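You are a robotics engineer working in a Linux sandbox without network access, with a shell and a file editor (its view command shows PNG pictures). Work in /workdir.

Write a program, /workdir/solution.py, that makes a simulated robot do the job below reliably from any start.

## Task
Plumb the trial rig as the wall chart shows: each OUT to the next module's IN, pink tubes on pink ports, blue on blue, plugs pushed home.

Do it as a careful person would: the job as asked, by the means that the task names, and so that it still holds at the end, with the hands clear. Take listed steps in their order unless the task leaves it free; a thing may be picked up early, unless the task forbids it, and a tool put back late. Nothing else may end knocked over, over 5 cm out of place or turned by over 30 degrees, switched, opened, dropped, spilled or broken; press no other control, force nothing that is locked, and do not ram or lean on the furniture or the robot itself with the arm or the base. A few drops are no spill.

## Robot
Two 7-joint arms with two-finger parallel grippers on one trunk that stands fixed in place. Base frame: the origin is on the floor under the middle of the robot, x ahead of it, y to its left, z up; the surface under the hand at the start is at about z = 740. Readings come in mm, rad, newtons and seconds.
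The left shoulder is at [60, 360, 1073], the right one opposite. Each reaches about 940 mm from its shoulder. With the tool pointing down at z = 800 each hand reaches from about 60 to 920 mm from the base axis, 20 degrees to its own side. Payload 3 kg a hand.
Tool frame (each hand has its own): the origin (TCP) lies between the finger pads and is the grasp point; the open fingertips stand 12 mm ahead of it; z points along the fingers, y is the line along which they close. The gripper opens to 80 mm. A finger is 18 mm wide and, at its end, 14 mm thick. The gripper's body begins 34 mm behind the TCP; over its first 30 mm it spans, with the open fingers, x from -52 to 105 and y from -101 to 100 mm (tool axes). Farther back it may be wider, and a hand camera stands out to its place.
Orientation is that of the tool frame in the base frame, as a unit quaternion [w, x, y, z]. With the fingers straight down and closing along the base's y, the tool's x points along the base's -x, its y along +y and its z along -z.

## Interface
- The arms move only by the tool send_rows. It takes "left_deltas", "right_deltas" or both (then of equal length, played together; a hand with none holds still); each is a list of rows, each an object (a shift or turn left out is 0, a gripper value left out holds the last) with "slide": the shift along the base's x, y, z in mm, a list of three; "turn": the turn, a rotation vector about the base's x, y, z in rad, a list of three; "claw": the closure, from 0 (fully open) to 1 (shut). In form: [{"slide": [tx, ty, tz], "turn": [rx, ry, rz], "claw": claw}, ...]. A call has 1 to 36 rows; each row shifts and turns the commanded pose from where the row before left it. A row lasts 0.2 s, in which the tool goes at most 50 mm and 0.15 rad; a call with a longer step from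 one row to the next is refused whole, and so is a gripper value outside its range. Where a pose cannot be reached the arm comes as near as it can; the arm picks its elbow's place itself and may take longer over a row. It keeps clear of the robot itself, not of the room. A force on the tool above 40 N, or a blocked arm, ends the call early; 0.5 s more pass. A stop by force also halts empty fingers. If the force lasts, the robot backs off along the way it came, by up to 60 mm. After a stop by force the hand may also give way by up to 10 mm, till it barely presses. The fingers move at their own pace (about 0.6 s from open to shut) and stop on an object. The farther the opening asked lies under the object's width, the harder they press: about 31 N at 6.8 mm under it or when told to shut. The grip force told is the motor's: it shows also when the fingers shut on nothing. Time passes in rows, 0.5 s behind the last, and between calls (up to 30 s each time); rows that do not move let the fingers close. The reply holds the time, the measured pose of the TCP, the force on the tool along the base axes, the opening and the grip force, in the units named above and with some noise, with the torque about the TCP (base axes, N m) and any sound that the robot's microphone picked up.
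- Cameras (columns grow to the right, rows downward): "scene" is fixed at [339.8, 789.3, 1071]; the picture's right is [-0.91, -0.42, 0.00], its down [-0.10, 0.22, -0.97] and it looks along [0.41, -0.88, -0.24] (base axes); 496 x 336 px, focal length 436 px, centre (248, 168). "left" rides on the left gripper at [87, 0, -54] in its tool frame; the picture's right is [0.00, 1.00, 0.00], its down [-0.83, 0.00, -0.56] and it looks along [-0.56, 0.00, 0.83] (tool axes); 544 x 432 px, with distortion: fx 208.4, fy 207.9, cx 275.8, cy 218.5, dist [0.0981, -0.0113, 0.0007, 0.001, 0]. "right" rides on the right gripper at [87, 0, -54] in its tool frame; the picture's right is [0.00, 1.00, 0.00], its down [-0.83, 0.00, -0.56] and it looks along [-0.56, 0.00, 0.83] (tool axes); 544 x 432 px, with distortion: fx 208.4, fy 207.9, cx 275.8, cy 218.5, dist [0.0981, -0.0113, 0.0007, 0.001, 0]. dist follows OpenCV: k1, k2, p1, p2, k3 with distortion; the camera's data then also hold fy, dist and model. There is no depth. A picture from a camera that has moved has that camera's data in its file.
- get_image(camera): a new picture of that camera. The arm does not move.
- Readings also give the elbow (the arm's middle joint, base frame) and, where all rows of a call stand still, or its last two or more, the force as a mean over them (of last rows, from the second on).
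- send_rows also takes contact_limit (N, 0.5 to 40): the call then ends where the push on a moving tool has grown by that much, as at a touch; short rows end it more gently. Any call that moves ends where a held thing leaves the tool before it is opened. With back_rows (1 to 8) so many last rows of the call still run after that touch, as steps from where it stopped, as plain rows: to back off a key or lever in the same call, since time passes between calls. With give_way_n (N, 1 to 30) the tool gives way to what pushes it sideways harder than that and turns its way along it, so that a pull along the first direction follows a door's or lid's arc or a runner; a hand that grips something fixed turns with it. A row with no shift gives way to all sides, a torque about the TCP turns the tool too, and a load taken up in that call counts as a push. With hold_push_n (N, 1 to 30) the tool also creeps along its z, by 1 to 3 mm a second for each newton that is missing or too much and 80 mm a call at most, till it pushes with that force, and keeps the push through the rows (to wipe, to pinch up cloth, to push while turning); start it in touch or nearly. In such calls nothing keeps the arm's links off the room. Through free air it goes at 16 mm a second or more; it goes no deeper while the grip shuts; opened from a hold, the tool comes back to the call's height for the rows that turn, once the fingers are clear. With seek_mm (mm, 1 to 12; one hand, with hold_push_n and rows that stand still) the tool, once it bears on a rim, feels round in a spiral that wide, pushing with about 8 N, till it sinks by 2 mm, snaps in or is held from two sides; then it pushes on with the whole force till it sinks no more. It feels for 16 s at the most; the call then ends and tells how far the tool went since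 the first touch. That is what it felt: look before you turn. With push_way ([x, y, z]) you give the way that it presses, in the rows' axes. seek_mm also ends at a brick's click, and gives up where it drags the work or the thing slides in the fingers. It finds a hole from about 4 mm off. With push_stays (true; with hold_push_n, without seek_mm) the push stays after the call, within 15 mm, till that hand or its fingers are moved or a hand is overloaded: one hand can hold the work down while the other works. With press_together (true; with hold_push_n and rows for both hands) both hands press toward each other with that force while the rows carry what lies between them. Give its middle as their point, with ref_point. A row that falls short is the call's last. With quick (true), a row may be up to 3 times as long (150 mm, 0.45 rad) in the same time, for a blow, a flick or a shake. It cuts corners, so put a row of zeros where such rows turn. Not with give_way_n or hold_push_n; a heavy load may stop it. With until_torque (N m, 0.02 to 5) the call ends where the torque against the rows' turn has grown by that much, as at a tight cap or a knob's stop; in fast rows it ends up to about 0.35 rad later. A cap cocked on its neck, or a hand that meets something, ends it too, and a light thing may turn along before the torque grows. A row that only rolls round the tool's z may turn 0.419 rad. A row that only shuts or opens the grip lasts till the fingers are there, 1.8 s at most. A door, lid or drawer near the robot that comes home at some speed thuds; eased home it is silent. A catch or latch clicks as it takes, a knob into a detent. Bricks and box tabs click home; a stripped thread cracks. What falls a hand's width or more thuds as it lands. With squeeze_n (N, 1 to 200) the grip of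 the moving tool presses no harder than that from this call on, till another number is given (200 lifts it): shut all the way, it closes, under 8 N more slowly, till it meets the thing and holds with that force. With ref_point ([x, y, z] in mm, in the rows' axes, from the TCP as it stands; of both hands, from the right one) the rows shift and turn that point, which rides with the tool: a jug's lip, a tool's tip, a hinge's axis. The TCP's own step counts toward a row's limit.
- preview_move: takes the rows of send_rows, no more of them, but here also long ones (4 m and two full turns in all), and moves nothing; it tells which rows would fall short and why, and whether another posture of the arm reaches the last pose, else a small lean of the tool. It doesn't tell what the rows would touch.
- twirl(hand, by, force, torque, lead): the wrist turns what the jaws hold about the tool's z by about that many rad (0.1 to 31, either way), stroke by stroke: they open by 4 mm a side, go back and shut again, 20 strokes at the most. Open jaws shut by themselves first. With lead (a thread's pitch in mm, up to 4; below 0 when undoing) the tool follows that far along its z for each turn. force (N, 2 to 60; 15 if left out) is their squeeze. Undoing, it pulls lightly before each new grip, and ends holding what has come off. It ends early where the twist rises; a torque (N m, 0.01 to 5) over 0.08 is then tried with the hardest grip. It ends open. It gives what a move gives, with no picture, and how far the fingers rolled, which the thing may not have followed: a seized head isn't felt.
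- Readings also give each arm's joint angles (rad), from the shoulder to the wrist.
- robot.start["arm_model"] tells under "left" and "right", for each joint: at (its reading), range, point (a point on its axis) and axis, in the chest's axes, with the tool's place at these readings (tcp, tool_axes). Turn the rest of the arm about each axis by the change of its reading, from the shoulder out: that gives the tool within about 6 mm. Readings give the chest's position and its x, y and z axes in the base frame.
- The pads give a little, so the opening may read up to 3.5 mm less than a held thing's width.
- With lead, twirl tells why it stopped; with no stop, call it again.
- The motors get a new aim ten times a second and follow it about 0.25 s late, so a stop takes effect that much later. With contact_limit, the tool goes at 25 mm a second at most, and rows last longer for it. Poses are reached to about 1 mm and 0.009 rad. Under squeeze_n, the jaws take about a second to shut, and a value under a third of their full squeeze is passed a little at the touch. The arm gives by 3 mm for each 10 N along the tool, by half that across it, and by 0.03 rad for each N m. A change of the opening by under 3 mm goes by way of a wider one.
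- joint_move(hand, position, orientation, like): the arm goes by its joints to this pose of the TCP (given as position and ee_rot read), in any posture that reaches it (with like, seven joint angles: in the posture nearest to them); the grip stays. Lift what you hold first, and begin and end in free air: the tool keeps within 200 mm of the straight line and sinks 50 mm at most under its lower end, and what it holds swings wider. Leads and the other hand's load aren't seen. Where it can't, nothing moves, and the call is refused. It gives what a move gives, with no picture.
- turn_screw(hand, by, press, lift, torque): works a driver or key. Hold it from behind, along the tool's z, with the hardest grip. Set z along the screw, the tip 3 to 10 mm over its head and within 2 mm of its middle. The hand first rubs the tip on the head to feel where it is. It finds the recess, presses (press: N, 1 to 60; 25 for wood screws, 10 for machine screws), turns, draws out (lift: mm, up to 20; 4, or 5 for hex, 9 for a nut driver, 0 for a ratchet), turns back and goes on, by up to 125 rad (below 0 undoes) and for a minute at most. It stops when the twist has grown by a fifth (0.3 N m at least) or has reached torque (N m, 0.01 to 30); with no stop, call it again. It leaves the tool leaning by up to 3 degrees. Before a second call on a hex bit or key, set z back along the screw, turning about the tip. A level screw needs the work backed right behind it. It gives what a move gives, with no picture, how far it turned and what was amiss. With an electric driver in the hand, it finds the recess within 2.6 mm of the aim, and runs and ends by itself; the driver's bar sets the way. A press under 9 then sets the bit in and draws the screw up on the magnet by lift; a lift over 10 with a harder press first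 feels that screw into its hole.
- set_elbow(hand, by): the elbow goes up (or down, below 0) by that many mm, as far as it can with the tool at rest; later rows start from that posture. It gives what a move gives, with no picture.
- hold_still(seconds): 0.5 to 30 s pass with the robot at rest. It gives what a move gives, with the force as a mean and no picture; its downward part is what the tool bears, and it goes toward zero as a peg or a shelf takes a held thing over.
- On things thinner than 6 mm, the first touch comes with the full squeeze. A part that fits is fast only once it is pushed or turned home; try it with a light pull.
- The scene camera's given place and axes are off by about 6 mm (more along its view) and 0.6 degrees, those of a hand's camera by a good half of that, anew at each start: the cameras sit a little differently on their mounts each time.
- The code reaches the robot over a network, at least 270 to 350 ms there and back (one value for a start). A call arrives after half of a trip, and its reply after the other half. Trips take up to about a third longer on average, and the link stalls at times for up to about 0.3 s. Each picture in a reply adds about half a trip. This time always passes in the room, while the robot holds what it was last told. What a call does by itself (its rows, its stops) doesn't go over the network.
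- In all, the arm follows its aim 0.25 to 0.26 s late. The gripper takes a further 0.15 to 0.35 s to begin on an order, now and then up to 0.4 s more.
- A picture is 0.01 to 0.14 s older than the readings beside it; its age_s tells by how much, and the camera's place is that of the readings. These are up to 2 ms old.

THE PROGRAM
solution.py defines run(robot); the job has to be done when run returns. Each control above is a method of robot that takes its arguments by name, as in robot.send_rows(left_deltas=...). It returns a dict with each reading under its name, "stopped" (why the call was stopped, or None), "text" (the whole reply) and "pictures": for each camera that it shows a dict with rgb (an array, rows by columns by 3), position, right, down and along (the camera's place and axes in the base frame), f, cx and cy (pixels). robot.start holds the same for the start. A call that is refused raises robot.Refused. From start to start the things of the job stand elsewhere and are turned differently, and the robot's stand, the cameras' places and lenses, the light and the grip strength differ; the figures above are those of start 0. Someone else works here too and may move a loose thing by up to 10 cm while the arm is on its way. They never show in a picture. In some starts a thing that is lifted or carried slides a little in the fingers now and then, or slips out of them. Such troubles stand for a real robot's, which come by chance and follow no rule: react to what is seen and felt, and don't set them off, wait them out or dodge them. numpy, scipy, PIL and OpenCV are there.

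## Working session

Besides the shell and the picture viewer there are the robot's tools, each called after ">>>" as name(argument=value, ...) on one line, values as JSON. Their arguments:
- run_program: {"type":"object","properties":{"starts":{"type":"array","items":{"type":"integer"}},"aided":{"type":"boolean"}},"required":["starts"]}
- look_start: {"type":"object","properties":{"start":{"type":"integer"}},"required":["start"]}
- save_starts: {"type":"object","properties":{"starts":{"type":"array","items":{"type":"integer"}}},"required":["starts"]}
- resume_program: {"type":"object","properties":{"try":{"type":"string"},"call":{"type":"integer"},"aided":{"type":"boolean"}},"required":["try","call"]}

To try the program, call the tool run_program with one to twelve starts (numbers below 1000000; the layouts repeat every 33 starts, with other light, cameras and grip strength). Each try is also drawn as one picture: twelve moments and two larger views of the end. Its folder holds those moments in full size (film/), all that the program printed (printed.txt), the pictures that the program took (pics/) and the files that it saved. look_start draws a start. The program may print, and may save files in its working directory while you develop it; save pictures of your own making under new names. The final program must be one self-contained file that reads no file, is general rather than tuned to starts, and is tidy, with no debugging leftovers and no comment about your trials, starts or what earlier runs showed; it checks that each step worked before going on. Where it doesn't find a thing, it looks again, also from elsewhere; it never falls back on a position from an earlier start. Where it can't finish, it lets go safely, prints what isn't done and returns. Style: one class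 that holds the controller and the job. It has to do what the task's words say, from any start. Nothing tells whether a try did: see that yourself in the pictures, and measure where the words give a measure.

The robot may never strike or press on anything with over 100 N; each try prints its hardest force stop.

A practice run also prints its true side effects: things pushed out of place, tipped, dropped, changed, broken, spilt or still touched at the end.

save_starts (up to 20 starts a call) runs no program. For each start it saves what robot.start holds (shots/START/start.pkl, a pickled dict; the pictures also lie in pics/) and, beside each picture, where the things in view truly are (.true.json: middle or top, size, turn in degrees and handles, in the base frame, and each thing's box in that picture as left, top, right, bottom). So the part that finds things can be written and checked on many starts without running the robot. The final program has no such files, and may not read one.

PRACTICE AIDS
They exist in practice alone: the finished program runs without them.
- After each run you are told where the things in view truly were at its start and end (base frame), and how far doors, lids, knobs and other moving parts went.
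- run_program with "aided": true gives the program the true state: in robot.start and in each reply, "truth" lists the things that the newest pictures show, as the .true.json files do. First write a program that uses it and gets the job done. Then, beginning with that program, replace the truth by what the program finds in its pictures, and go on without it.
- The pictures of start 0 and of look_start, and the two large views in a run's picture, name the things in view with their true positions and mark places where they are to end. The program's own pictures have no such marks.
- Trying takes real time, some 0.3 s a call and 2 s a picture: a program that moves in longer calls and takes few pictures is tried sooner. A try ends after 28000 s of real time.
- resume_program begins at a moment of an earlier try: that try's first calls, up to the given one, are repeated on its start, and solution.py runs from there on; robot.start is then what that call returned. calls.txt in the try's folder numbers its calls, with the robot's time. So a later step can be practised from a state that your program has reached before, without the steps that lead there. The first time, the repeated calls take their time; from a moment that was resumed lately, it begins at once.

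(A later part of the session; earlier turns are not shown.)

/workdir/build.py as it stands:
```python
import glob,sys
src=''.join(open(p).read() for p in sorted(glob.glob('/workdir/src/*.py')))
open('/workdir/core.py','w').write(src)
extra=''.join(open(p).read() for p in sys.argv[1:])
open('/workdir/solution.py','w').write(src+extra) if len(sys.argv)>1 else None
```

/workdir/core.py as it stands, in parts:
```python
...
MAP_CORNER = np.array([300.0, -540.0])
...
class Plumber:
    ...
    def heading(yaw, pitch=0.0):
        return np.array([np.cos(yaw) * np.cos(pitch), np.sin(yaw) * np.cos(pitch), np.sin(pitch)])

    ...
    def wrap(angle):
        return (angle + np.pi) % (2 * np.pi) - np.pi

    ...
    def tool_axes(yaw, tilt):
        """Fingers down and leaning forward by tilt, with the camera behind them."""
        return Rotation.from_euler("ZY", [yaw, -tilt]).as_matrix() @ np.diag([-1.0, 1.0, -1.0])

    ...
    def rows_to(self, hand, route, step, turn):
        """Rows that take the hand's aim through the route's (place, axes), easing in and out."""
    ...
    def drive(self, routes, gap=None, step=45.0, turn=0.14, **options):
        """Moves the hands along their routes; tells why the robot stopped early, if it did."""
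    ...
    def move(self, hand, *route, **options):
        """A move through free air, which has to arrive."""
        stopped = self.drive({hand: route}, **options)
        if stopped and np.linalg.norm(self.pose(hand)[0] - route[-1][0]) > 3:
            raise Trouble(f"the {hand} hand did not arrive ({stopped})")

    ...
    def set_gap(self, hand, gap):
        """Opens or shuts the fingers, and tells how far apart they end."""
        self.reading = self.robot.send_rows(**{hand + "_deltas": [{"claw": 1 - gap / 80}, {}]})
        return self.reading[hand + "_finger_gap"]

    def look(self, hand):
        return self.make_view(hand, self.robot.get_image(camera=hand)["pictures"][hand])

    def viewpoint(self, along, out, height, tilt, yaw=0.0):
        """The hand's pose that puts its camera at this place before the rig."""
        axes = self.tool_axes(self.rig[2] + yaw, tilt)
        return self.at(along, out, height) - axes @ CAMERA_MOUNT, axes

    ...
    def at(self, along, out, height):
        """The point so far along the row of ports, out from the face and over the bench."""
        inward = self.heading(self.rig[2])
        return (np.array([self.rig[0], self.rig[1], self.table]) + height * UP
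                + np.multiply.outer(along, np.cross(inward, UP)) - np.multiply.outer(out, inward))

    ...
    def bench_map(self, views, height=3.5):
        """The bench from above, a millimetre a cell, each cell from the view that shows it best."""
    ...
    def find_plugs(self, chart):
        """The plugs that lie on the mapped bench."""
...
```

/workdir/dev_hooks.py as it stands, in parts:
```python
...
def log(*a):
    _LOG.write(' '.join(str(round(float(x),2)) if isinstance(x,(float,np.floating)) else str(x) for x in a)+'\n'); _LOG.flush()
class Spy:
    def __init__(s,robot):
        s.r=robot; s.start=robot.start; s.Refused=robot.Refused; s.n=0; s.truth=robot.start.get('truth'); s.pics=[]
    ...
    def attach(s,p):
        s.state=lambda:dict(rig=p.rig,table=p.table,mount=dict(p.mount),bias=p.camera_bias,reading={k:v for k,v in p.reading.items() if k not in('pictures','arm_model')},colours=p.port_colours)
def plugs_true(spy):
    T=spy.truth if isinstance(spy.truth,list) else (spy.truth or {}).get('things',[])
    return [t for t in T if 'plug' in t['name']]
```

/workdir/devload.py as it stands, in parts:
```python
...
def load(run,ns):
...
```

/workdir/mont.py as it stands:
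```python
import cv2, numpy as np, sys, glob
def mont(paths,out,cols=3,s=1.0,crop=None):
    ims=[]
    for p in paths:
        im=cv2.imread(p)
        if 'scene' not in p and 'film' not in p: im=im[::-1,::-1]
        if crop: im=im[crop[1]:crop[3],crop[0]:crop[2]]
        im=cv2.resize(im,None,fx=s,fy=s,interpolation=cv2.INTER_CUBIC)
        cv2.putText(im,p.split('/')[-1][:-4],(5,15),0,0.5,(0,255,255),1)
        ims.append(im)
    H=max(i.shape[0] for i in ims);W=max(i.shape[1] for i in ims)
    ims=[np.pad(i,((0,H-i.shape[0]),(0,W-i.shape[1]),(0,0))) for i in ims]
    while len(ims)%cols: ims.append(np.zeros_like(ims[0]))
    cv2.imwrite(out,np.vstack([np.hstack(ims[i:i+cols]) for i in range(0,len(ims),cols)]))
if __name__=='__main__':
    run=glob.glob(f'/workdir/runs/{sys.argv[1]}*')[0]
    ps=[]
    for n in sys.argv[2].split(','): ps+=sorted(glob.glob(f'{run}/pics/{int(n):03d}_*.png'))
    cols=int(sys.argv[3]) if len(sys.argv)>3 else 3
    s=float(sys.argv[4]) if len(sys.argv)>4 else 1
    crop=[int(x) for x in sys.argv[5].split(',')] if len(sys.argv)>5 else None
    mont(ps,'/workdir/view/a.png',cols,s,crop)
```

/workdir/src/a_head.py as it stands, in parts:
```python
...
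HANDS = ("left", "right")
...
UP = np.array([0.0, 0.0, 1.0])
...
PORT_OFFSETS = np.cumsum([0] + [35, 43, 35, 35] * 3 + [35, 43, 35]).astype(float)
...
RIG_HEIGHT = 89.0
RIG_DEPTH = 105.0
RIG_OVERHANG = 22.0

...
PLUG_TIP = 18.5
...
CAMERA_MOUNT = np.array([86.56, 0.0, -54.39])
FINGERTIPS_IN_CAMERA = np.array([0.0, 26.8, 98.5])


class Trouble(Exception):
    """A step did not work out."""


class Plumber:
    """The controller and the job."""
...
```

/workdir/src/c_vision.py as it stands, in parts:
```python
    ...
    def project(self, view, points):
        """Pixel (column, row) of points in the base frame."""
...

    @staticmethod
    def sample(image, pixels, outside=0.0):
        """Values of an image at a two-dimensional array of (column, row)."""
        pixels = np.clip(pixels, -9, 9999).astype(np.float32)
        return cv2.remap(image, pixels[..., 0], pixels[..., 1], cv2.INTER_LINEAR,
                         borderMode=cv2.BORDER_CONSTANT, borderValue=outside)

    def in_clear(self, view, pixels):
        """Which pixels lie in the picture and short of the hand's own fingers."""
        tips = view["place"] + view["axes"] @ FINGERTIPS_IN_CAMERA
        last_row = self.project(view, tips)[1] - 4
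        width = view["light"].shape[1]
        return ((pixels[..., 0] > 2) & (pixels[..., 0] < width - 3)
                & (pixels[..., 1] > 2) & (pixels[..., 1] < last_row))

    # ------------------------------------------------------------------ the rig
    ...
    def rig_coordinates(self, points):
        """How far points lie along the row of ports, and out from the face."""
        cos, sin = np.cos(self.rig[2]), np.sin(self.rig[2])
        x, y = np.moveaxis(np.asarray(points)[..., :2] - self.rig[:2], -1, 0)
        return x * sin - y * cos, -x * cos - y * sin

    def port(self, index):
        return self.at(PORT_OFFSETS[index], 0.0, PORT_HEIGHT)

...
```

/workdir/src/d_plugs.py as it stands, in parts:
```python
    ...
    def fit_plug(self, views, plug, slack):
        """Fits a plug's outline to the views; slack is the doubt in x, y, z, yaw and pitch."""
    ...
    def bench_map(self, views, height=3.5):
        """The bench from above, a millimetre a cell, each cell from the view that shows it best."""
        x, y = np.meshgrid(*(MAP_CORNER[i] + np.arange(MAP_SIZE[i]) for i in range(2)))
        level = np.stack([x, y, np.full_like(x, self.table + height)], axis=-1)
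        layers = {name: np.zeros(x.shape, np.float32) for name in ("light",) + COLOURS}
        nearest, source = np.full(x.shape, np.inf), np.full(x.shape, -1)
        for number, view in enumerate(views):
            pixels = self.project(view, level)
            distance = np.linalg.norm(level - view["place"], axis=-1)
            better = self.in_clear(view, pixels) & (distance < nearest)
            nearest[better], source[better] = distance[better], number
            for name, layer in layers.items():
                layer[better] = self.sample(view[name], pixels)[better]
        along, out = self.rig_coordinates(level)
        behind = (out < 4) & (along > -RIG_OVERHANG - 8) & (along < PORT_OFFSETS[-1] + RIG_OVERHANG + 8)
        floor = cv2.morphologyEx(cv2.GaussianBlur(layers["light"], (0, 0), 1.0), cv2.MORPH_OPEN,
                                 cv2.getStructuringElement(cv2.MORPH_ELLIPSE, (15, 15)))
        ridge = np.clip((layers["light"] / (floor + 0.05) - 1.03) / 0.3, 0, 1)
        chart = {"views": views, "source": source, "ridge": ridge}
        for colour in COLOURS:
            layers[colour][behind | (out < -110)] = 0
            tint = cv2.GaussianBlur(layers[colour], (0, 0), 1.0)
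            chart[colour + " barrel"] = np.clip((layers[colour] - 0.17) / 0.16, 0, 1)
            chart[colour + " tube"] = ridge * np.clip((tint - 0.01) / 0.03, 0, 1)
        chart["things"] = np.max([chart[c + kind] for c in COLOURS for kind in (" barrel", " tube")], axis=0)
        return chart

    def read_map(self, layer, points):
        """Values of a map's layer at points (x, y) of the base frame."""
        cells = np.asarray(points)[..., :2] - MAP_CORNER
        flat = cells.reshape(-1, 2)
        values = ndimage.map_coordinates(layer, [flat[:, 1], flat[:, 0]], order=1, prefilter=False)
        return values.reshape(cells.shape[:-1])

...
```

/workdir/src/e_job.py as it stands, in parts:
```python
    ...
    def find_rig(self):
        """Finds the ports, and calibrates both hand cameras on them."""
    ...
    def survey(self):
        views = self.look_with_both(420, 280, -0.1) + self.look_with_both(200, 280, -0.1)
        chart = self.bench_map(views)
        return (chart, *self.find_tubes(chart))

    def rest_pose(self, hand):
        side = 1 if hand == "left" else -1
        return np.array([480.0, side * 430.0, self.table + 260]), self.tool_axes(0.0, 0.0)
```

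View /workdir/view/a.png

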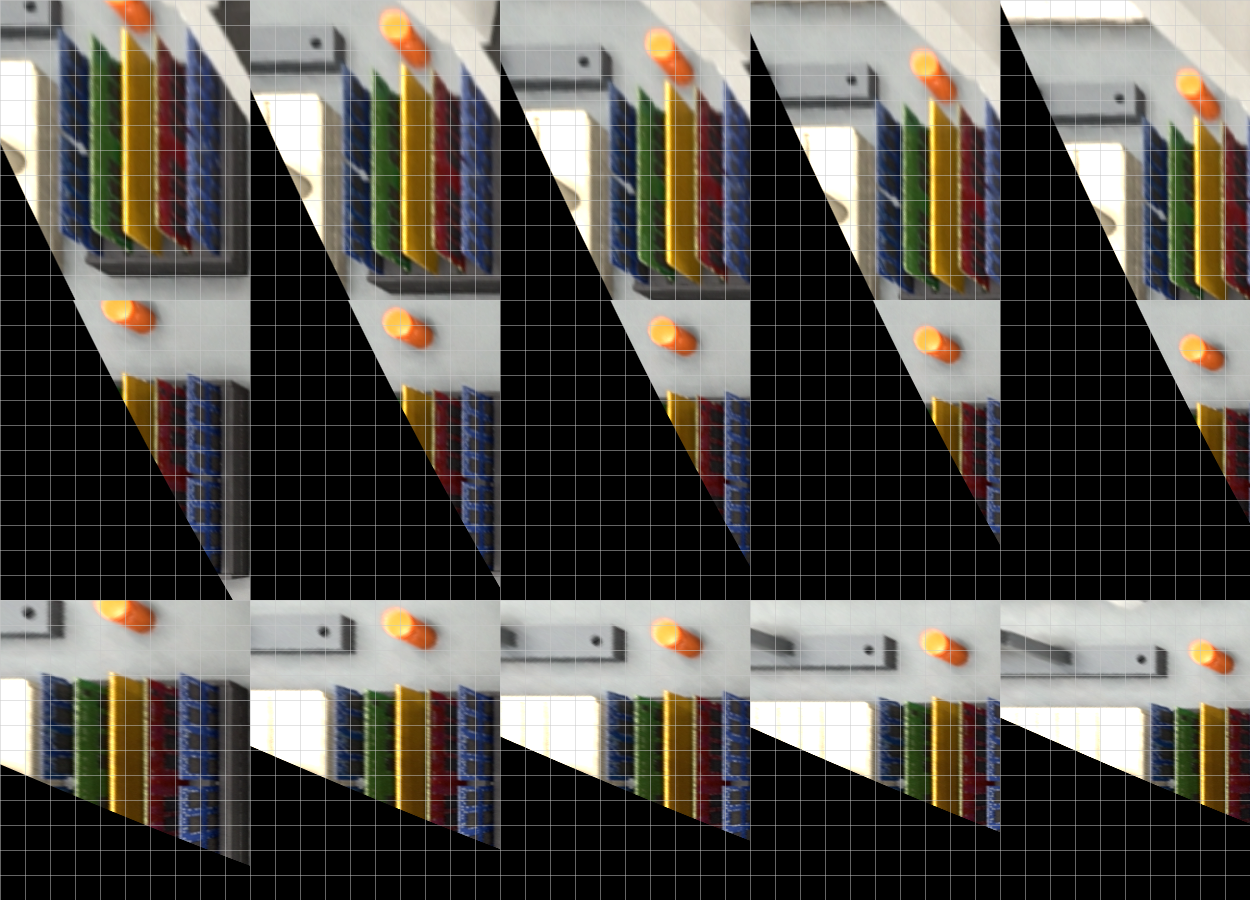

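```bash
cd /workdir
python3 - <<'E'
s=open('src/a_head.py').read()
s=s.replace('''FINGERTIPS_IN_CAMERA = np.array([0.0, 26.8, 98.5])
''','''FINGERTIPS_IN_CAMERA = np.array([0.0, 26.8, 98.5])
HAND_BOXES = (((-9, 9), (-28, 28), (-34, 12)), ((-18, 18), (-101, 101), (-100, -34)),
              ((-52, -18), (-21, 21), (-82, -40)), ((18, 105), (-25, 25), (-90, -47)),
              ((-50, 50), (-50, 50), (-220, -100)))
HAND_POINTS = np.vstack([np.stack(np.meshgrid(*(np.linspace(*span, 9) for span in box)), -1).reshape(-1, 3)
                         for box in HAND_BOXES])
GRIP_BEHIND = 6.5
''')
s=s.replace("RIG_DEPTH = 105.0\n","RIG_FITTINGS = (35.0, 180.0)\n")
open('src/a_head.py','w').write(s)

s=open('src/d_plugs.py').read()
s=s.replace('''        for number, view in enumerate(views):
            pixels = self.project(view, level)
            distance = np.linalg.norm(level - view["place"], axis=-1)
            better = self.in_clear(view, pixels) & (distance < nearest)
            nearest[better], source[better] = distance[better], number
            for name, layer in layers.items():
                layer[better] = self.sample(view[name], pixels)[better]
        along, out = self.rig_coordinates(level)
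        behind = (out < 4) & (along > -RIG_OVERHANG - 8) & (along < PORT_OFFSETS[-1] + RIG_OVERHANG + 8)
''','''        along, out = self.rig_coordinates(level)
        for number, view in enumerate(views):
            pixels = self.project(view, level)
            distance = np.linalg.norm(level - view["place"], axis=-1)
            eye_along, eye_out = self.rig_coordinates(view["place"])
            crossing = eye_along + (along - eye_along) * eye_out / np.maximum(eye_out - out, 1.0)
            hidden = (out < 3) & (np.minimum(self.beside_rig(crossing), self.beside_rig(along)) < 3)
            better = self.in_clear(view, pixels) & ~hidden & (distance < nearest)
            nearest[better], source[better] = distance[better], number
            for name, layer in layers.items():
                layer[better] = self.sample(view[name], pixels)[better]
''')
s=s.replace("layers[colour][behind | (out < -110)] = 0","layers[colour][out < -110] = 0")
open('src/d_plugs.py','w').write(s)

s=open('src/c_vision.py').read()
s=s.replace('''    def port(self, index):''','''    @staticmethod
    def beside_rig(along):
        """How far beyond the rig's nearer end; below zero within its length."""
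        return np.abs(along - PORT_OFFSETS[-1] / 2) - PORT_OFFSETS[-1] / 2 - RIG_OVERHANG

    def clearance(self, place, axes):
        """How far the hand in this pose keeps from the rig and the fittings on top of it."""
        points = place + HAND_POINTS @ axes.T
        along, out = self.rig_coordinates(points)
        height = points[:, 2] - self.table
        body = np.maximum(out, height - RIG_HEIGHT)
        fittings = np.maximum(out + RIG_FITTINGS[0], height - RIG_FITTINGS[1])
        return np.maximum(np.minimum(body, fittings), self.beside_rig(along)).min()

    def port(self, index):''')
open('src/c_vision.py','w').write(s)
E
cat > src/e_grasp.py <<'E'
    # ------------------------------------------------------------------ handling

    def on_bench(self, point, tilt):
        """The TCP over a point when the fingertips rest on the bench."""
        return np.array([point[0], point[1], self.table + 12.0 * np.cos(tilt) + 9.0 * np.sin(tilt)])

    def approach(self, hand, place, axes, way, distances, step=8.0, point=np.zeros(3)):
        """Brings a point of the tool along a line toward a place, taking out the arm's own error."""
        error = np.zeros(3)
        for distance in distances:
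            wanted = place - distance * way
            self.move(hand, (wanted - axes @ point + error, axes), step=step)
            now, now_axes = self.pose(hand)
            error = np.clip(error + wanted - now - now_axes @ point, -3, 3)
        return place - axes @ point + error

    def touch_down(self, hand, place, axes):
        """Lowers the fingertips to the bench; tells how far above it they were stopped."""
        goal = self.approach(hand, place, axes, -UP, (16.0, 6.0), step=12.0)
        self.drive({hand: [(goal - 2.5 * UP, axes)]}, step=2.0, contact_limit=3)
        return self.pose(hand)[0][2] - place[2]

    def grip_pose(self, plug, tilts):
        """The pose for taking a plug by its barrel that suits it best and clears the rig."""
        point = plug["centre"] - GRIP_BEHIND * self.heading(plug["yaw"])
        toward_face = np.sign(self.wrap(self.rig[2] - plug["yaw"]))
        for slip in np.radians(np.arange(0, 36, 2)):
            for tilt in tilts:
                pose = self.on_bench(point, tilt), self.tool_axes(plug["yaw"] + toward_face * slip, tilt)
                if self.clearance(*pose) > 4:
                    return pose, slip
        return None, None

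    def take_plug(self, hand, plug, views, tilts):
        """Takes a plug that lies on the bench, after a second look at it from close by."""
        pose, slip = self.grip_pose(plug, tilts)
        if pose is None:
            raise Trouble("a plug lies too close to the rig")
        back = self.heading(plug["yaw"])
        self.move(hand, (pose[0] + 110 * UP - 25 * back, pose[1]), (pose[0] + 35 * UP - 3 * back, pose[1]), gap=50)
        plug = self.fit_plug(views + [self.look(hand)], plug, np.array([5.0, 5.0, 2.0, 0.2, 0.1]))
        log('   plug', plug["centre"], plug["yaw"] * 57.3, plug["pitch"] * 57.3, plug["match"], truth_near(self, plug))
        pose, slip = self.grip_pose(plug, tilts)
        if plug["match"] < 0.6 or pose is None:
            raise Trouble("the plug is no longer where it was")
        self.set_gap(hand, 20 + 20 * np.sin(slip))
        early = self.touch_down(hand, *pose)
        gap = self.set_gap(hand, 0)
        log('   grip', early, gap, slip * 57.3)
        if not 9.5 < gap < 13.0:
            raise Trouble("the fingers did not shut on the barrel")
        place, axes = self.pose(hand)
        lying = self.heading(np.arctan2(-axes[1, 0], -axes[0, 0]), plug["pitch"])
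        centre = (plug["centre"] - place) @ axes * [1, 0, 1]
        self.held = {"colour": plug["colour"], "centre": centre, "axis": lying @ axes}

    def measure_held(self, hand):
        """Measures how the plug sits in the fingers."""
        view = self.look(hand)
        place, axes = self.pose(hand)
        axis = axes @ self.held["axis"]
        guess = {"colour": self.held["colour"], "centre": place + axes @ self.held["centre"],
                 "yaw": np.arctan2(axis[1], axis[0]), "pitch": np.arcsin(axis[2])}
        plug = self.fit_plug([view], guess, np.array([0.5, 0.5, 2.0, 0.02, 0.1]))
        log('   held', self.held["centre"], '->', (plug["centre"] - place) @ axes, 'pitch', guess["pitch"] * 57.3, plug["pitch"] * 57.3,
            'yaw', guess["yaw"] * 57.3, plug["yaw"] * 57.3, plug["match"], truth_near(self, plug))
        return plug

    def insertion_axes(self):
        """The hand's axes that bring the held plug level and square to the face."""
        x, _, z = self.held["axis"]
        return self.tool_axes(self.rig[2], np.arctan2(z, -x))

    def insert(self, hand, index):
        """Pushes the held plug home in a port; tells whether it snapped in."""
        inward, axes = self.heading(self.rig[2]), self.insertion_axes()
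        tip = self.held["centre"] + PLUG_TIP * self.held["axis"]
        goal = self.approach(hand, self.port(index), axes, inward, (9.0, 3.0), step=4.0, point=tip)
        self.heard = ""
        self.drive({hand: [(goal + 14 * inward, axes)]}, step=2.0, contact_limit=15)
        place, axes = self.pose(hand)
        log('   insert', (place + axes @ tip - self.port(index)), self.heard)
        return "snap" in self.heard

    def let_go(self, hand):
        self.set_gap(hand, 19)
        place, axes = self.pose(hand)
        inward = self.heading(self.rig[2])
        self.move(hand, (place + 20 * UP - 8 * inward, axes), (place + 80 * UP - 30 * inward, axes), step=25)

    def pinch_points(self, chart, tube):
        """(cost, place, yaw of the hand, yaw of the tube) for each way to pinch a tube."""
        path = tube["path"]
        footprint = np.array([(a, b) for a in range(-10, 11, 2) for b in range(-24, 25, 2) if abs(b) > 6], float)
        ways = []
        for i in range(5, len(path) - 5):
            near_start = i < len(path) / 2
            run = (path[i - 2] - path[i + 2]) * (1 if near_start else -1)
            toward_plug = np.arctan2(run[1], run[0])
            yaw = self.wrap(2 * toward_plug) / 2
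            cos, sin = np.cos(yaw), np.sin(yaw)
            crowding = self.read_map(chart["things"], path[i] + footprint @ [[cos, sin], [-sin, cos]]).mean()
            place = self.on_bench(path[i], 0.0)
            if self.clearance(place, self.tool_axes(yaw, 0.0)) > 8:
                from_end = min(i, len(path) - 1 - i)
                side = np.sign(np.cross(run, path[-1 - i] - path[i]))
                ways.append((20 * crowding + abs(from_end - 10) / 10 + abs(yaw) / 2, place, yaw, toward_plug, side))
        return sorted(ways, key=lambda way: way[0])

    def park(self, chart, tube, spot):
        """Lifts a jumper by its tube and lays it down at a spot, its plugs toward the rig."""
        cost, place, yaw, toward_plug, side = self.pinch_points(chart, tube)[0]
        hand = HANDS[int(place[1] < 0)]
        axes = self.tool_axes(yaw, 0.0)
        self.work_with(hand, (place + 120 * UP, axes), gap=17)
        self.move(hand, (place + 30 * UP, axes))
        early = self.touch_down(hand, place, axes)
        gap = self.set_gap(hand, 0)
        log('   pinch', cost, early, gap, side)
        if not 1.5 < gap < 5:
            raise Trouble("the fingers did not shut on the tube")
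        self.move(hand, (place + [-15, 0, 200], axes), step=30)
        axes = self.tool_axes(np.clip(yaw - toward_plug, -1.9, 1.9), 0.0)
        down = self.on_bench(spot - [0, 20 * side], 0.0)
        self.move(hand, (down + [40, 40 * side, 200], axes))
        self.move(hand, (down + [40, 40 * side, 120], axes), (down + [10, 0, 25], axes), (down + 2 * UP, axes), step=25)
        self.set_gap(hand, 17)
        self.move(hand, (down + 150 * UP, axes))

    def work_with(self, hand, pose, **options):
        """Takes one hand to a pose and the other one out of its way."""
        other = HANDS[1 - HANDS.index(hand)]
        self.move(other, self.rest_pose(other))
        self.move(hand, pose, **options)

E
git mv src/e_job.py src/f_job.py 2>/dev/null || mv src/e_job.py src/f_job.py
cat >> dev_hooks.py <<'E'
def truth_near(p,q):
    T=plugs_true(p.robot)
    if not T: return ''
    t=min(T,key=lambda t:np.linalg.norm(q['centre']-t['centre']))
    d=q['centre']-t['centre']
    if np.linalg.norm(d)>15: return ''
    return 'err %s %.0f'%(d,p.wrap(q['yaw']-np.radians(t['yaw']+90))*57.3)
def rc(p,q):
    a,o=p.rig_coordinates(q['centre']); return '(%s a%.0f o%.0f h%.0f yaw%.0f p%.0f m%.2f)'%(q['colour'],a,o,q['centre'][2]-p.table,p.wrap(q['yaw']-p.rig[2])*57.3,q['pitch']*57.3,q['match'])
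E
cat > exp2.py <<'E'
def run(robot):
    spy=Spy(robot); p=Plumber(spy); spy.attach(p)
    e=p.find_rig()
    log('rig',p.rig[:2],p.rig[2]*57.3,p.table,e,[(m[:3],m[3:]*57.3) for m in p.mount.values()])
    for k in range(5):
        chart,tubes,lone=p.survey()
        log('tubes',len(tubes),len(lone),[rc(p,q) for t in tubes for q in t['plugs'] if q['centre'][0]<560])
        cand=[t for t in tubes if t['plugs'][0]['centre'][0]>590]
        cand.sort(key=lambda t:-t['path'][:,1].mean())
        p.park(chart,cand[0],np.array([410.,290-100*k]))
    chart,tubes,lone=p.survey()
    log('tubes',len(tubes),len(lone),[rc(p,q) for t in tubes for q in t['plugs'] if q['centre'][0]<560])
    for hand,y in (('left',250),('left',0),('left',-250)):
      for x in (420,460,500):
        res=[]
        for tilt in (15,20,25):
            save=dict(p.aim)
            rows=p.rows_to(hand,[(np.array([x,y,850.]),p.tool_axes(0,np.radians(tilt))),(np.array([x,y,755.]),p.tool_axes(0,np.radians(tilt)))],1e3,9)
            p.aim=save
            res.append(robot.preview_move(left_deltas=rows)['text'][:60])
        log(x,y,res)
E
python3 build.py dev_hooks.py exp2.py
```

```text
(no output)
```

>>> run_program(starts=[0], aided=true)

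```text
start 0: the program ran to its end; ended at 254 s after 138 calls; force stops 0; side effects: none; picture: runs/009_start0/film.png
truly, at the start (base frame, mm): pink jumper tube middle [609.0, 231.0, 745.0]; pink luer plug middle [662.0, 293.0, 746.0], turned -56.0 degrees; pink luer plug middle [686.0, 259.0, 747.0], turned -56.0 degrees; blue jumper tube middle [540.0, 104.0, 743.0]; blue luer plug middle [612.0, 144.0, 746.0], turned -75.0 degrees; blue luer plug middle [622.0, 106.0, 746.0], turned -75.0 degrees; pink jumper tube middle [631.0, 202.0, 743.0]; pink luer plug middle [710.0, 182.0, 746.0], turned -119.0 degrees; pink luer plug middle [691.0, 147.0, 746.0], turned -118.0 degrees; blue jumper tube middle [584.0, 16.0, 744.0]; blue luer plug middle [662.0, 48.0, 746.0], turned -83.0 degrees; blue luer plug middle [665.0, -3.0, 750.0], turned -88.0 degrees; pink jumper tube middle [653.0, -25.0, 743.0]; pink luer plug middle [732.0, -16.0, 746.0], turned -100.0 degrees; pink luer plug middle [731.0, -55.0, 746.0], turned -99.0 degrees; blue jumper tube middle [600.0, -129.0, 743.0]
truly, at the end (base frame, mm): pink jumper tube middle [393.0, 288.0, 743.0]; pink luer plug middle [469.0, 311.0, 746.0], turned -87.0 degrees; pink luer plug middle [475.0, 286.0, 746.0], turned -80.0 degrees; blue jumper tube middle [402.0, 90.0, 743.0]; blue luer plug middle [478.0, 114.0, 746.0], turned -87.0 degrees; blue luer plug middle [483.0, 81.0, 746.0], turned -84.0 degrees; pink jumper tube middle [402.0, 191.0, 743.0]; pink luer plug middle [484.0, 197.0, 746.0], turned -97.0 degrees; pink luer plug middle [478.0, 167.0, 746.0], turned -93.0 degrees; blue jumper tube middle [401.0, -10.0, 743.0]; blue luer plug middle [477.0, 13.0, 746.0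], turned -88.0 degrees; blue luer plug middle [483.0, -18.0, 746.0], turned -84.0 degrees; pink jumper tube middle [405.0, -110.0, 743.0]; pink luer plug middle [480.0, -87.0, 746.0], turned -88.0 degrees; pink luer plug middle [486.0, -114.0, 746.0], turned -81.0 degrees; blue jumper tube middle [600.0, -129.0, 743.0]
```

```bash
cd /workdir; grep -v '^  #' runs/009_start0/log.txt | cut -c1-330; tail -3 runs/009_start0/calls.txt | cut -c1-200; grep -n 'img' runs/009_start0/log.txt | tail -4
```

```text
rig [794.3 262.6] -2.67 740.62 0.07 [(array([ 1.6, -1.3,  6.5]), array([-0.2,  0.2,  0. ])), (array([1.7, 1.2, 0.6]), array([ 0.3,  0.3, -0.4]))]
tubes 8 1 []
   pinch 0.57 -0.42 2.6 -1.0
tubes 8 2 ['(pink a-8 o320 h6 yaw13 p-0 m0.92)', '(pink a-34 o327 h6 yaw4 p0 m0.93)']
   pinch 0.21 -0.42 2.5 1.0
tubes 8 1 ['(pink a-34 o327 h6 yaw4 p0 m0.93)', '(pink a-8 o320 h6 yaw13 p0 m0.93)', '(pink a79 o307 h6 yaw-5 p0 m0.92)', '(pink a110 o311 h6 yaw1 p-0 m0.91)']
   pinch 0.1 -0.32 2.9 -1.0
tubes 8 3 ['(pink a-34 o327 h6 yaw4 p0 m0.93)', '(pink a-9 o319 h6 yaw12 p0 m0.93)', '(pink a109 o311 h6 yaw0 p0 m0.92)', '(pink a79 o306 h6 yaw-5 p0 m0.92)', '(blue a163 o309 h6 yaw5 p0 m0.92)', '(blue a196 o302 h6 yaw7 p0 m0.93)']
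   pinch 0.04 -0.12 2.5 -1.0
tubes 8 2 ['(pink a-33 o327 h6 yaw4 p0 m0.92)', '(pink a-8 o319 h6 yaw12 p0 m0.93)', '(blue a264 o304 h6 yaw5 p0 m0.93)', '(blue a295 o297 h6 yaw10 p-0 m0.90)', '(pink a110 o311 h6 yaw1 p-0 m0.91)', '(pink a80 o307 h6 yaw-5 p0 m0.91)', '(blue a163 o309 h6 yaw5 p0 m0.91)', '(blue a196 o302 h6 yaw8 p-0 m0.91)']
   pinch 0.06 -0.22 2.7 -1.0
tubes 8 2 ['(pink a364 o296 h6 yaw3 p0 m0.91)', '(pink a391 o289 h6 yaw12 p-0 m0.90)', '(pink a-8 o319 h6 yaw13 p0 m0.92)', '(pink a-34 o327 h6 yaw4 p0 m0.93)', '(blue a264 o304 h6 yaw5 p0 m0.93)', '(blue a295 o297 h6 yaw10 p-0 m0.91)', '(pink a110 o310 h6 yaw1 p0 m0.92)', '(pink a79 o306 h6 yaw-5 p0 m0.92)', '(blue a196 o301 h6
420 250 ['every row is in reach', 'every row is in reach', 'every row is in reach']
460 250 ['every row is in reach', 'every row is in reach', 'every row is in reach']
500 250 ['every row is in reach', 'every row is in reach', 'every row is in reach']
420 0 ['every row is in reach', 'every row is in reach', 'every row is in reach']
460 0 ['every row is in reach', 'every row is in reach', 'every row is in reach']
500 0 ['every row is in reach', 'every row is in reach', 'every row is in reach']
420 -250 ['left hand would fall short: row 1, 2 (row 1: the arm would m', 'every row is in reach', 'every row is in reach']
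460 -250 ['left hand would fall short: row 1, 2 (row 1: the arm would m', 'left hand would fall short: row 1, 2 (row 1: the arm would m', 'left hand would fall short: row 1, 2 (row 1: the arm would m']
500 -250 ['left hand would fall short: row 1, 2 (row 1: the arm would m', 'left hand would fall short: row 1, 2 (row 1: the arm would m', 'left hand would fall short: row 1, 2 (row 1: the arm would m']
136 252.7 s preview_move
137 253.1 s preview_move
138 253.5 s preview_move
118:  #107 img left
119:  #108 img right
121:  #110 img left
122:  #111 img right
```

View /workdir/runs/009_start0/film.png

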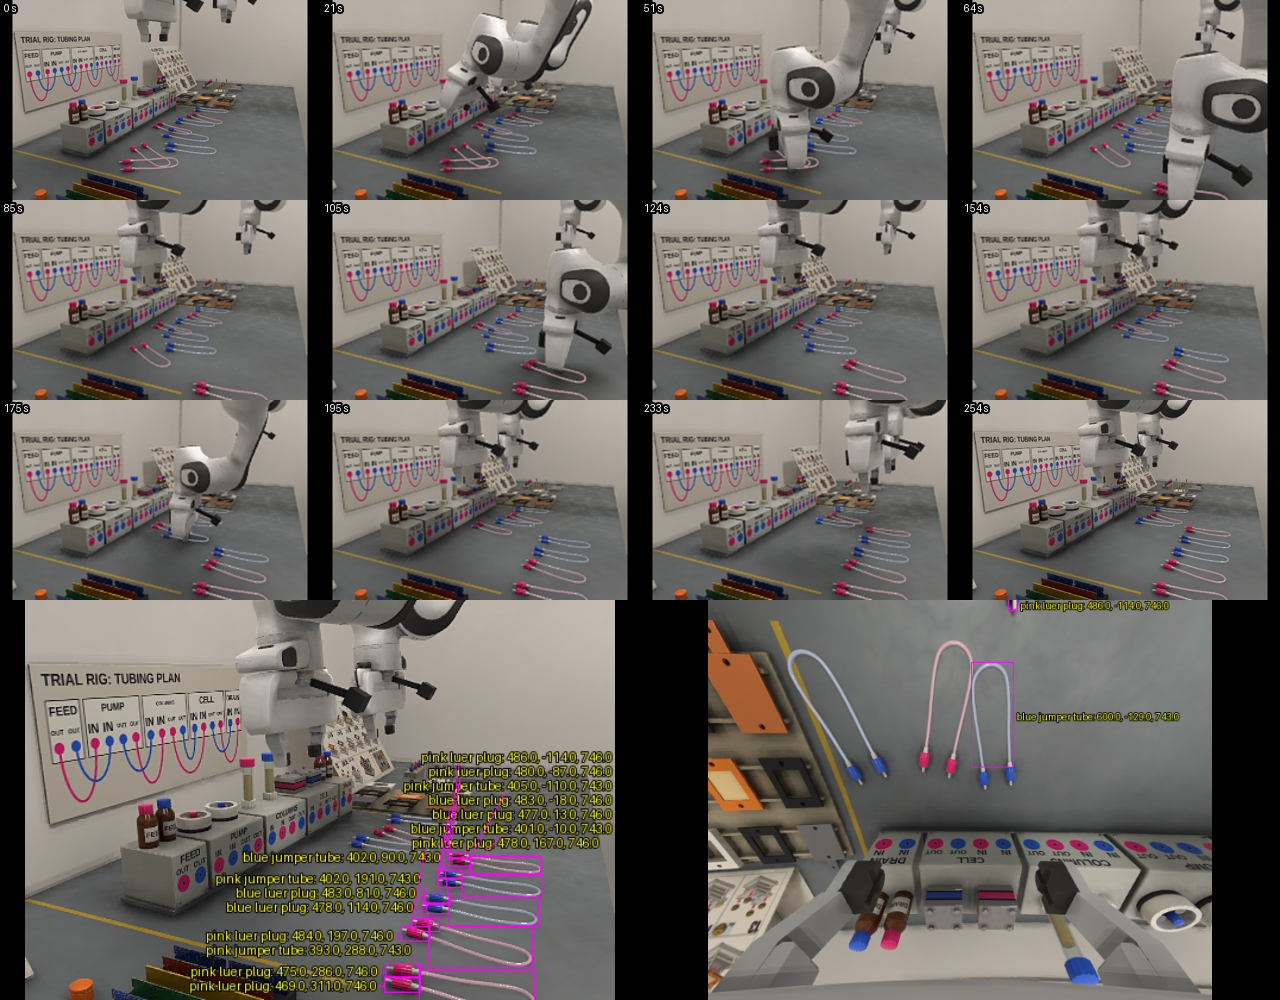

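```bash
cd /workdir && cat > mkstate.py <<'E'
import sys,glob,pickle,numpy as np
d=glob.glob(f'/workdir/runs/{sys.argv[1]}*')[0]
f=sorted(glob.glob(d+'/v*.pkl'))[-1] if len(sys.argv)<3 else f'{d}/v{int(sys.argv[2]):03d}.pkl'
st=pickle.load(open(f,'rb'))[2]
L=lambda a:'np.array(%r)'%np.asarray(a).tolist()
open('/workdir/dev_state.py','w').write(f'''
def resumed(robot):
    spy=Spy(robot); p=Plumber.__new__(Plumber); p.robot=spy
    p.reading=spy.hold_still(seconds=0.5)
    st=dict(p.reading); st['pictures']={{h:{{'position':[0,0,0]}} for h in HANDS}}; spy.start=st
    p.__init__(spy); spy.attach(p)
    p.rig={L(st['rig'])}; p.table={float(st['table'])}; p.port_colours={st['colours']!r}
    p.mount={{'left':{L(st['mount']['left'])},'right':{L(st['mount']['right'])}}}
    p.camera_bias={{'left':{L(st['bias']['left'])},'right':{L(st['bias']['right'])}}}
    return spy,p
''')
E
python3 mkstate.py 009
cat > exp3.py <<'E'
def connect(p,spy,i,j):
    chart,tubes,lone=p.survey()
    hand='left'
    cand=[t for t in tubes if t['colour']==p.port_colours[i] and t['plugs'][0]['centre'][0]<560]
    t=max(cand,key=lambda t:t['path'][:,1].mean())
    plug=max(t['plugs'],key=lambda q:q['centre'][1])
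    row,col=(plug['centre'][:2]-MAP_CORNER).astype(int)[::-1]
    views=[chart['views'][chart['source'][row,col]]]
    p.move('right',p.rest_pose('right'))
    p.take_plug(hand,plug,views,[np.radians(20)])
    place,axes=p.aim[hand]
    p.move(hand,(place+[0,0,60],axes),step=20)
    q=p.measure_held(hand)
    p.move(hand,(place+[0,0,230],axes),step=35)
    p.look(hand); spy.r.get_image(camera='scene')
    axes=p.insertion_axes(); a=PORT_OFFSETS[i]
    p.move(hand,(p.at(a+90,90,240),axes))
    p.move(hand,(p.at(a+90,70,170),axes),(p.at(a+70,60,100),axes),step=25)
    p.look(hand); spy.r.get_image(camera='scene')
    p.move(hand,(p.at(a+30,55,75),axes),(p.at(a,55,75),axes),(p.at(a,45,54),axes),step=20)
    q=p.measure_held(hand)
    ok=p.insert(hand,i)
    p.let_go(hand)
    p.move(hand,p.viewpoint(a+70,120,170,0.1),gap=80)
    v=p.look(hand)
    ch=p.bench_map([v]); P=[q for q in p.find_plugs(ch) if p.rig_coordinates(q['centre'])[1]<170]
    log('trail',a,[rc(p,q) for q in P])
    P=[q for q in P if q['colour']==p.port_colours[i] and abs(p.rig_coordinates(q['centre'])[0]-a-50)<90]
    p.take_plug(hand,P[0],[v],np.radians([22,25,28]))
    place,axes=p.aim[hand]
    al,out=p.rig_coordinates(place)
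    p.move(hand,(p.at(al,max(out,45),54),axes),step=15)
    p.move(hand,(p.at(PORT_OFFSETS[j],45,54),p.insertion_axes()),step=20)
    q=p.measure_held(hand)
    ok=p.insert(hand,j)
    p.let_go(hand)
    p.move(hand,p.viewpoint(a+70,120,170,0.1),gap=80)
    v=p.look(hand)
def run(robot):
    spy,p=resumed(robot)
    for i,j in ((0,2),(1,3)):
        try: connect(p,spy,i,j)
        except Trouble as e: log('TROUBLE',e); break
E
python3 build.py dev_hooks.py dev_state.py exp3.py
```

```text
(no output)
```

>>> resume_program(try="009_start0", call=138, aided=true)

```text
start 0: the program ran to its end; ended at 288 s after 21 calls; force stops 0; side effects: none; picture: runs/010_start0/film.png
truly, at the start (base frame, mm): pink jumper tube middle [609.0, 231.0, 745.0]; pink luer plug middle [662.0, 293.0, 746.0], turned -56.0 degrees; pink luer plug middle [686.0, 259.0, 747.0], turned -56.0 degrees; blue jumper tube middle [540.0, 104.0, 743.0]; blue luer plug middle [612.0, 144.0, 746.0], turned -75.0 degrees; blue luer plug middle [622.0, 106.0, 746.0], turned -75.0 degrees; pink jumper tube middle [631.0, 202.0, 743.0]; pink luer plug middle [710.0, 182.0, 746.0], turned -119.0 degrees; pink luer plug middle [691.0, 147.0, 746.0], turned -118.0 degrees; blue jumper tube middle [584.0, 16.0, 744.0]; blue luer plug middle [662.0, 48.0, 746.0], turned -83.0 degrees; blue luer plug middle [665.0, -3.0, 750.0], turned -88.0 degrees; pink jumper tube middle [653.0, -25.0, 743.0]; pink luer plug middle [732.0, -16.0, 746.0], turned -100.0 degrees; pink luer plug middle [731.0, -55.0, 746.0], turned -99.0 degrees; blue jumper tube middle [600.0, -129.0, 743.0]
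truly, at the end (base frame, mm): pink jumper tube middle [419.0, 309.0, 753.0]; pink luer plug middle [497.0, 281.0, 748.0], turned -133.0 degrees; pink luer plug middle [461.0, 237.0, 746.0], turned -136.0 degrees; blue jumper tube middle [402.0, 91.0, 743.0]; blue luer plug middle [478.0, 114.0, 746.0], turned -87.0 degrees; blue luer plug middle [484.0, 85.0, 746.0], turned -82.0 degrees; pink jumper tube middle [402.0, 191.0, 743.0]; pink luer plug middle [484.0, 198.0, 746.0], turned -97.0 degrees; pink luer plug middle [478.0, 167.0, 746.0], turned -93.0 degrees; blue jumper tube middle [402.0, -10.0, 743.0]; blue luer plug middle [478.0, 13.0, 746.0], turned -87.0 degrees; blue luer plug middle [483.0, -18.0, 746.0], turned -83.0 degrees; pink jumper tube middle [405.0, -109.0, 743.0]; pink luer plug middle [481.0, -86.0, 746.0], turned -87.0 degrees; pink luer plug middle [487.0, -113.0, 746.0], turned -81.0 degrees; blue jumper tube middle [600.0, -129.0, 743.0]
```

```bash
cd /workdir; cat runs/010_start0/log.txt | cut -c1-250; ls runs/010_start0/pics | grep png | tr '\n' ' '; python3 mont.py 010 $(ls runs/010_start0/pics | grep png | tail -3 | cut -c1-3 | tr '\n' ',' | sed 's/,$//') 3 0.8
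```

```text
  #1 t250
  #2 t253 l [450.3, 159.5, 956.7] F[-0.4, 0.2, -0.3] g79.6 r [434.6, -158.6, 958.4] F[0.0, -0.4, -0.3] g79.8
  #3 img left
  #4 img right
  #5 t256 l [668.3, 149.5, 958.2] F[0.0, -0.8, 0.7] g79.6 r [653.8, -167.7, 955.7] F[0.1, 0.0, -0.5] g79.8
  #6 img left
  #7 img right
  #8 t268 r [479.2, -428.1, 1000.3] F[-1.6, -0.4, -0.6] g79.8
  #9 t272 l [457.9, 309.7, 788.7] F[0.4, 0.2, -0.1] g49.9
  #10 img left
   plug [469.1 311.6 746.7] 2.05 -3.76 0.89 err [0.1 0.6 0.7] -1
  #11 t274 l [458.1, 309.3, 788.9] F[-0.3, 0.4, 0.2] g20.1
  #12 t275 l [461.2, 310.7, 770.0] F[-0.4, -0.2, 0.2] g20.1
  #13 t276 l [463.4, 312.0, 762.3] F[-0.3, 0.8, 2.1] g19.8
  #14 t278 l [463.5, 312.8, 761.6] F[0.0, 0.3, 0.1] g19.9 stopped in row 3 (left hand): the force on the tool changed by as much as was asked; the c
  #15 t280 l [463.4, 312.4, 762.1] F[0.0, 0.1, -0.2] g10.1
   grip 6.63 10.1 0.0
  #16 t282 l [463.6, 312.5, 821.0] F[-1.1, 0.2, -0.5] g10.1
  #17 img left
   held [-0.1 -0.  16.4] -> [-0.4 -0.1 16.5] pitch -3.76 -6.67 yaw 2.2 1.01 0.78 err [ 0.6 -0.4 -0.4] -1
  #18 t285 l [463.0, 310.8, 993.1] F[0.2, -0.5, 0.6] g10.1
  #19 img left
  #20 t288 l [503.3, 290.3, 989.1] F[2.2, -0.6, -0.7] g0.0 heard: thud stopped in row 4 (left hand): the held thing left the tool; the commanded pose is now the 
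TROUBLE the left hand did not arrive (stopped in row 4 (left hand): the held thing left the tool; the commanded pose is now the measured one)
167_left.png 169_right.png 171_left.png 172_right.png 176_left.png 183_left.png 186_left.png 187_scene.png 
```

View /workdir/view/a.png

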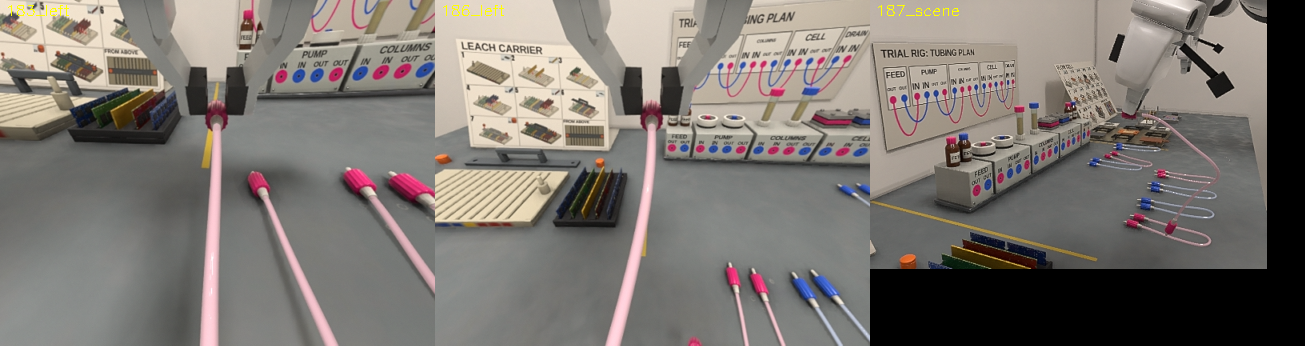

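```bash
cd /workdir && python3 - <<'E'
s=open('src/e_grasp.py').read()
s=s.replace('''        self.set_gap(hand, 20 + 20 * np.sin(slip))
        early = self.touch_down(hand, *pose)
''','''        self.set_gap(hand, 18 + 20 * np.sin(slip))
        early = self.touch_down(hand, *pose)
        if early > 2.5:
            raise Trouble("the fingers came down on something")
''')
s=s.replace('''        self.move(hand, (down + [40, 40 * side, 200], axes))
        self.move(hand, (down + [40, 40 * side, 120], axes), (down + [10, 0, 25], axes), (down + 2 * UP, axes), step=25)
''','''        self.move(hand, (down + [40, 45 * side, 200], axes))
        self.move(hand, (down + [0, 22 * side, 25], axes), (down + [0, 22 * side, 2], axes), (down + 2 * UP, axes), step=25)
''')
open('src/e_grasp.py','w').write(s)
s=open('exp3.py').read()
s=s.replace("and t['plugs'][0]['centre'][0]<560]","and t['plugs'][0]['centre'][0]<560 and t['plugs'][0]['centre'][1]<250]")
open('exp3.py','w').write(s)
E
python3 build.py dev_hooks.py dev_state.py exp3.py
```

```text
(no output)
```

>>> resume_program(try="009_start0", call=138, aided=true)

```text
start 0: the program ran to its end; ended at 311 s after 33 calls; force stops 0; side effects: none; picture: runs/011_start0/film.png
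truly, at the start (base frame, mm): pink jumper tube middle [609.0, 231.0, 745.0]; pink luer plug middle [662.0, 293.0, 746.0], turned -56.0 degrees; pink luer plug middle [686.0, 259.0, 747.0], turned -56.0 degrees; blue jumper tube middle [540.0, 104.0, 743.0]; blue luer plug middle [612.0, 144.0, 746.0], turned -75.0 degrees; blue luer plug middle [622.0, 106.0, 746.0], turned -75.0 degrees; pink jumper tube middle [631.0, 202.0, 743.0]; pink luer plug middle [710.0, 182.0, 746.0], turned -119.0 degrees; pink luer plug middle [691.0, 147.0, 746.0], turned -118.0 degrees; blue jumper tube middle [584.0, 16.0, 744.0]; blue luer plug middle [662.0, 48.0, 746.0], turned -83.0 degrees; blue luer plug middle [665.0, -3.0, 750.0], turned -88.0 degrees; pink jumper tube middle [653.0, -25.0, 743.0]; pink luer plug middle [732.0, -16.0, 746.0], turned -100.0 degrees; pink luer plug middle [731.0, -55.0, 746.0], turned -99.0 degrees; blue jumper tube middle [600.0, -129.0, 743.0]
truly, at the end (base frame, mm): pink jumper tube middle [393.0, 289.0, 743.0]; pink luer plug middle [469.0, 311.0, 746.0], turned -87.0 degrees; pink luer plug middle [475.0, 285.0, 746.0], turned -81.0 degrees; blue jumper tube middle [402.0, 91.0, 743.0]; blue luer plug middle [478.0, 114.0, 746.0], turned -87.0 degrees; blue luer plug middle [484.0, 85.0, 746.0], turned -82.0 degrees; pink jumper tube middle [682.0, 245.0, 743.0]; pink luer plug middle [775.0, 252.0, 746.0], turned -102.0 degrees; pink luer plug middle [712.0, 154.0, 746.0], turned -147.0 degrees; blue jumper tube middle [402.0, -10.0, 743.0]; blue luer plug middle [478.0, 13.0, 746.0], turned -87.0 degrees; blue luer plug middle [483.0, -18.0, 746.0], turned -83.0 degrees; pink jumper tube middle [405.0, -109.0, 743.0]; pink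 luer plug middle [481.0, -86.0, 746.0], turned -87.0 degrees; pink luer plug middle [487.0, -113.0, 746.0], turned -81.0 degrees; blue jumper tube middle [600.0, -129.0, 743.0]
```

```bash
cd /workdir; cat runs/011_start0/log.txt | cut -c1-250 | tail -n +9; cat > last.sh <<'E'
#!/bin/bash
# last.sh RUN N cols scale
python3 mont.py $1 $(ls runs/$1*/pics | grep png | tail -$2 | cut -d_ -f1 | tr '\n' ',' | sed 's/,$//') $3 $4
E
chmod +x last.sh; ./last.sh 011 8 4 0.7
```

```text
  #9 t271 l [474.9, 198.1, 789.3] F[0.0, 0.1, 0.3] g50.0
  #10 img left
   plug [483.6 197.9 746.9] -7.78 -4.25 0.9 err [-0.4 -0.1  0.9] -1
  #11 t274 l [475.0, 197.7, 789.5] F[-0.4, -0.7, 0.2] g18.1
  #12 t275 l [476.2, 197.9, 770.8] F[0.2, -0.2, 0.3] g18.1
  #13 t276 l [477.5, 198.5, 761.1] F[0.1, -0.5, -0.3] g18.1
  #14 t279 l [478.0, 199.7, 754.8] F[0.5, -0.2, -0.6] g18.1 stopped in row 8 (left hand): the force on the tool changed by as much as was asked; the c
  #15 t280 l [478.1, 199.8, 754.7] F[0.1, -0.2, 0.1] g11.2
   grip -0.17 11.2 0.0
  #16 t283 l [476.8, 199.8, 813.9] F[0.6, -0.7, -1.2] g11.2
  #17 img left
   held [-2.7 -0.   9.3] -> [-3.1  0.3  9.1] pitch -4.25 -5.02 yaw -7.82 -8.75 0.77 err [-0.2  0.3  0.4] -1
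  #18 t286 l [475.7, 198.6, 984.7] F[0.6, 0.3, -1.0] g11.2
  #19 img left
  #20 t290 l [700.0, 175.5, 980.2] F[-0.5, 0.2, 0.8] g11.2
  #21 t293 l [731.5, 195.2, 838.6] F[0.1, 0.4, -0.5] g11.2
  #22 img left
  #23 t297 l [749.4, 263.4, 794.0] F[0.3, 1.0, 0.4] g11.2
  #24 img left
   held [-2.7 -0.   9.3] -> [-4.1  0.3  5.6] pitch 0.03 18.33 yaw -2.65 -2.23 0.84 err [-0.5  0.4  3.5] 1
  #25 t300 l [759.5, 264.0, 791.7] F[-0.1, 0.9, -0.2] g11.2
  #26 t301 l [767.2, 263.8, 794.5] F[1.0, -0.4, -1.0] g11.2
  #27 t304 l [769.3, 262.9, 792.5] F[-2.5, 0.4, 0.6] g11.1 stopped in row 7 (left hand): the force on the tool changed by as much as was asked; the c
   insert [-0.3 -0.9 -1.1] 
  #28 t305 l [770.3, 263.4, 794.7] F[-0.3, 0.5, -0.1] g19.1
  #29 t308 l [741.4, 265.2, 875.8] F[0.0, 1.1, -0.2] g19.1
  #30 t310 l [763.2, 194.3, 866.1] F[0.0, 0.1, 0.2] g79.8
  #31 img left
trail 0.0 ['(pink a12 o18 h6 yaw-10 p0 m0.95)', '(pink a112 o76 h6 yaw-54 p-0 m0.95)']
TROUBLE a plug lies too close to the rig
```

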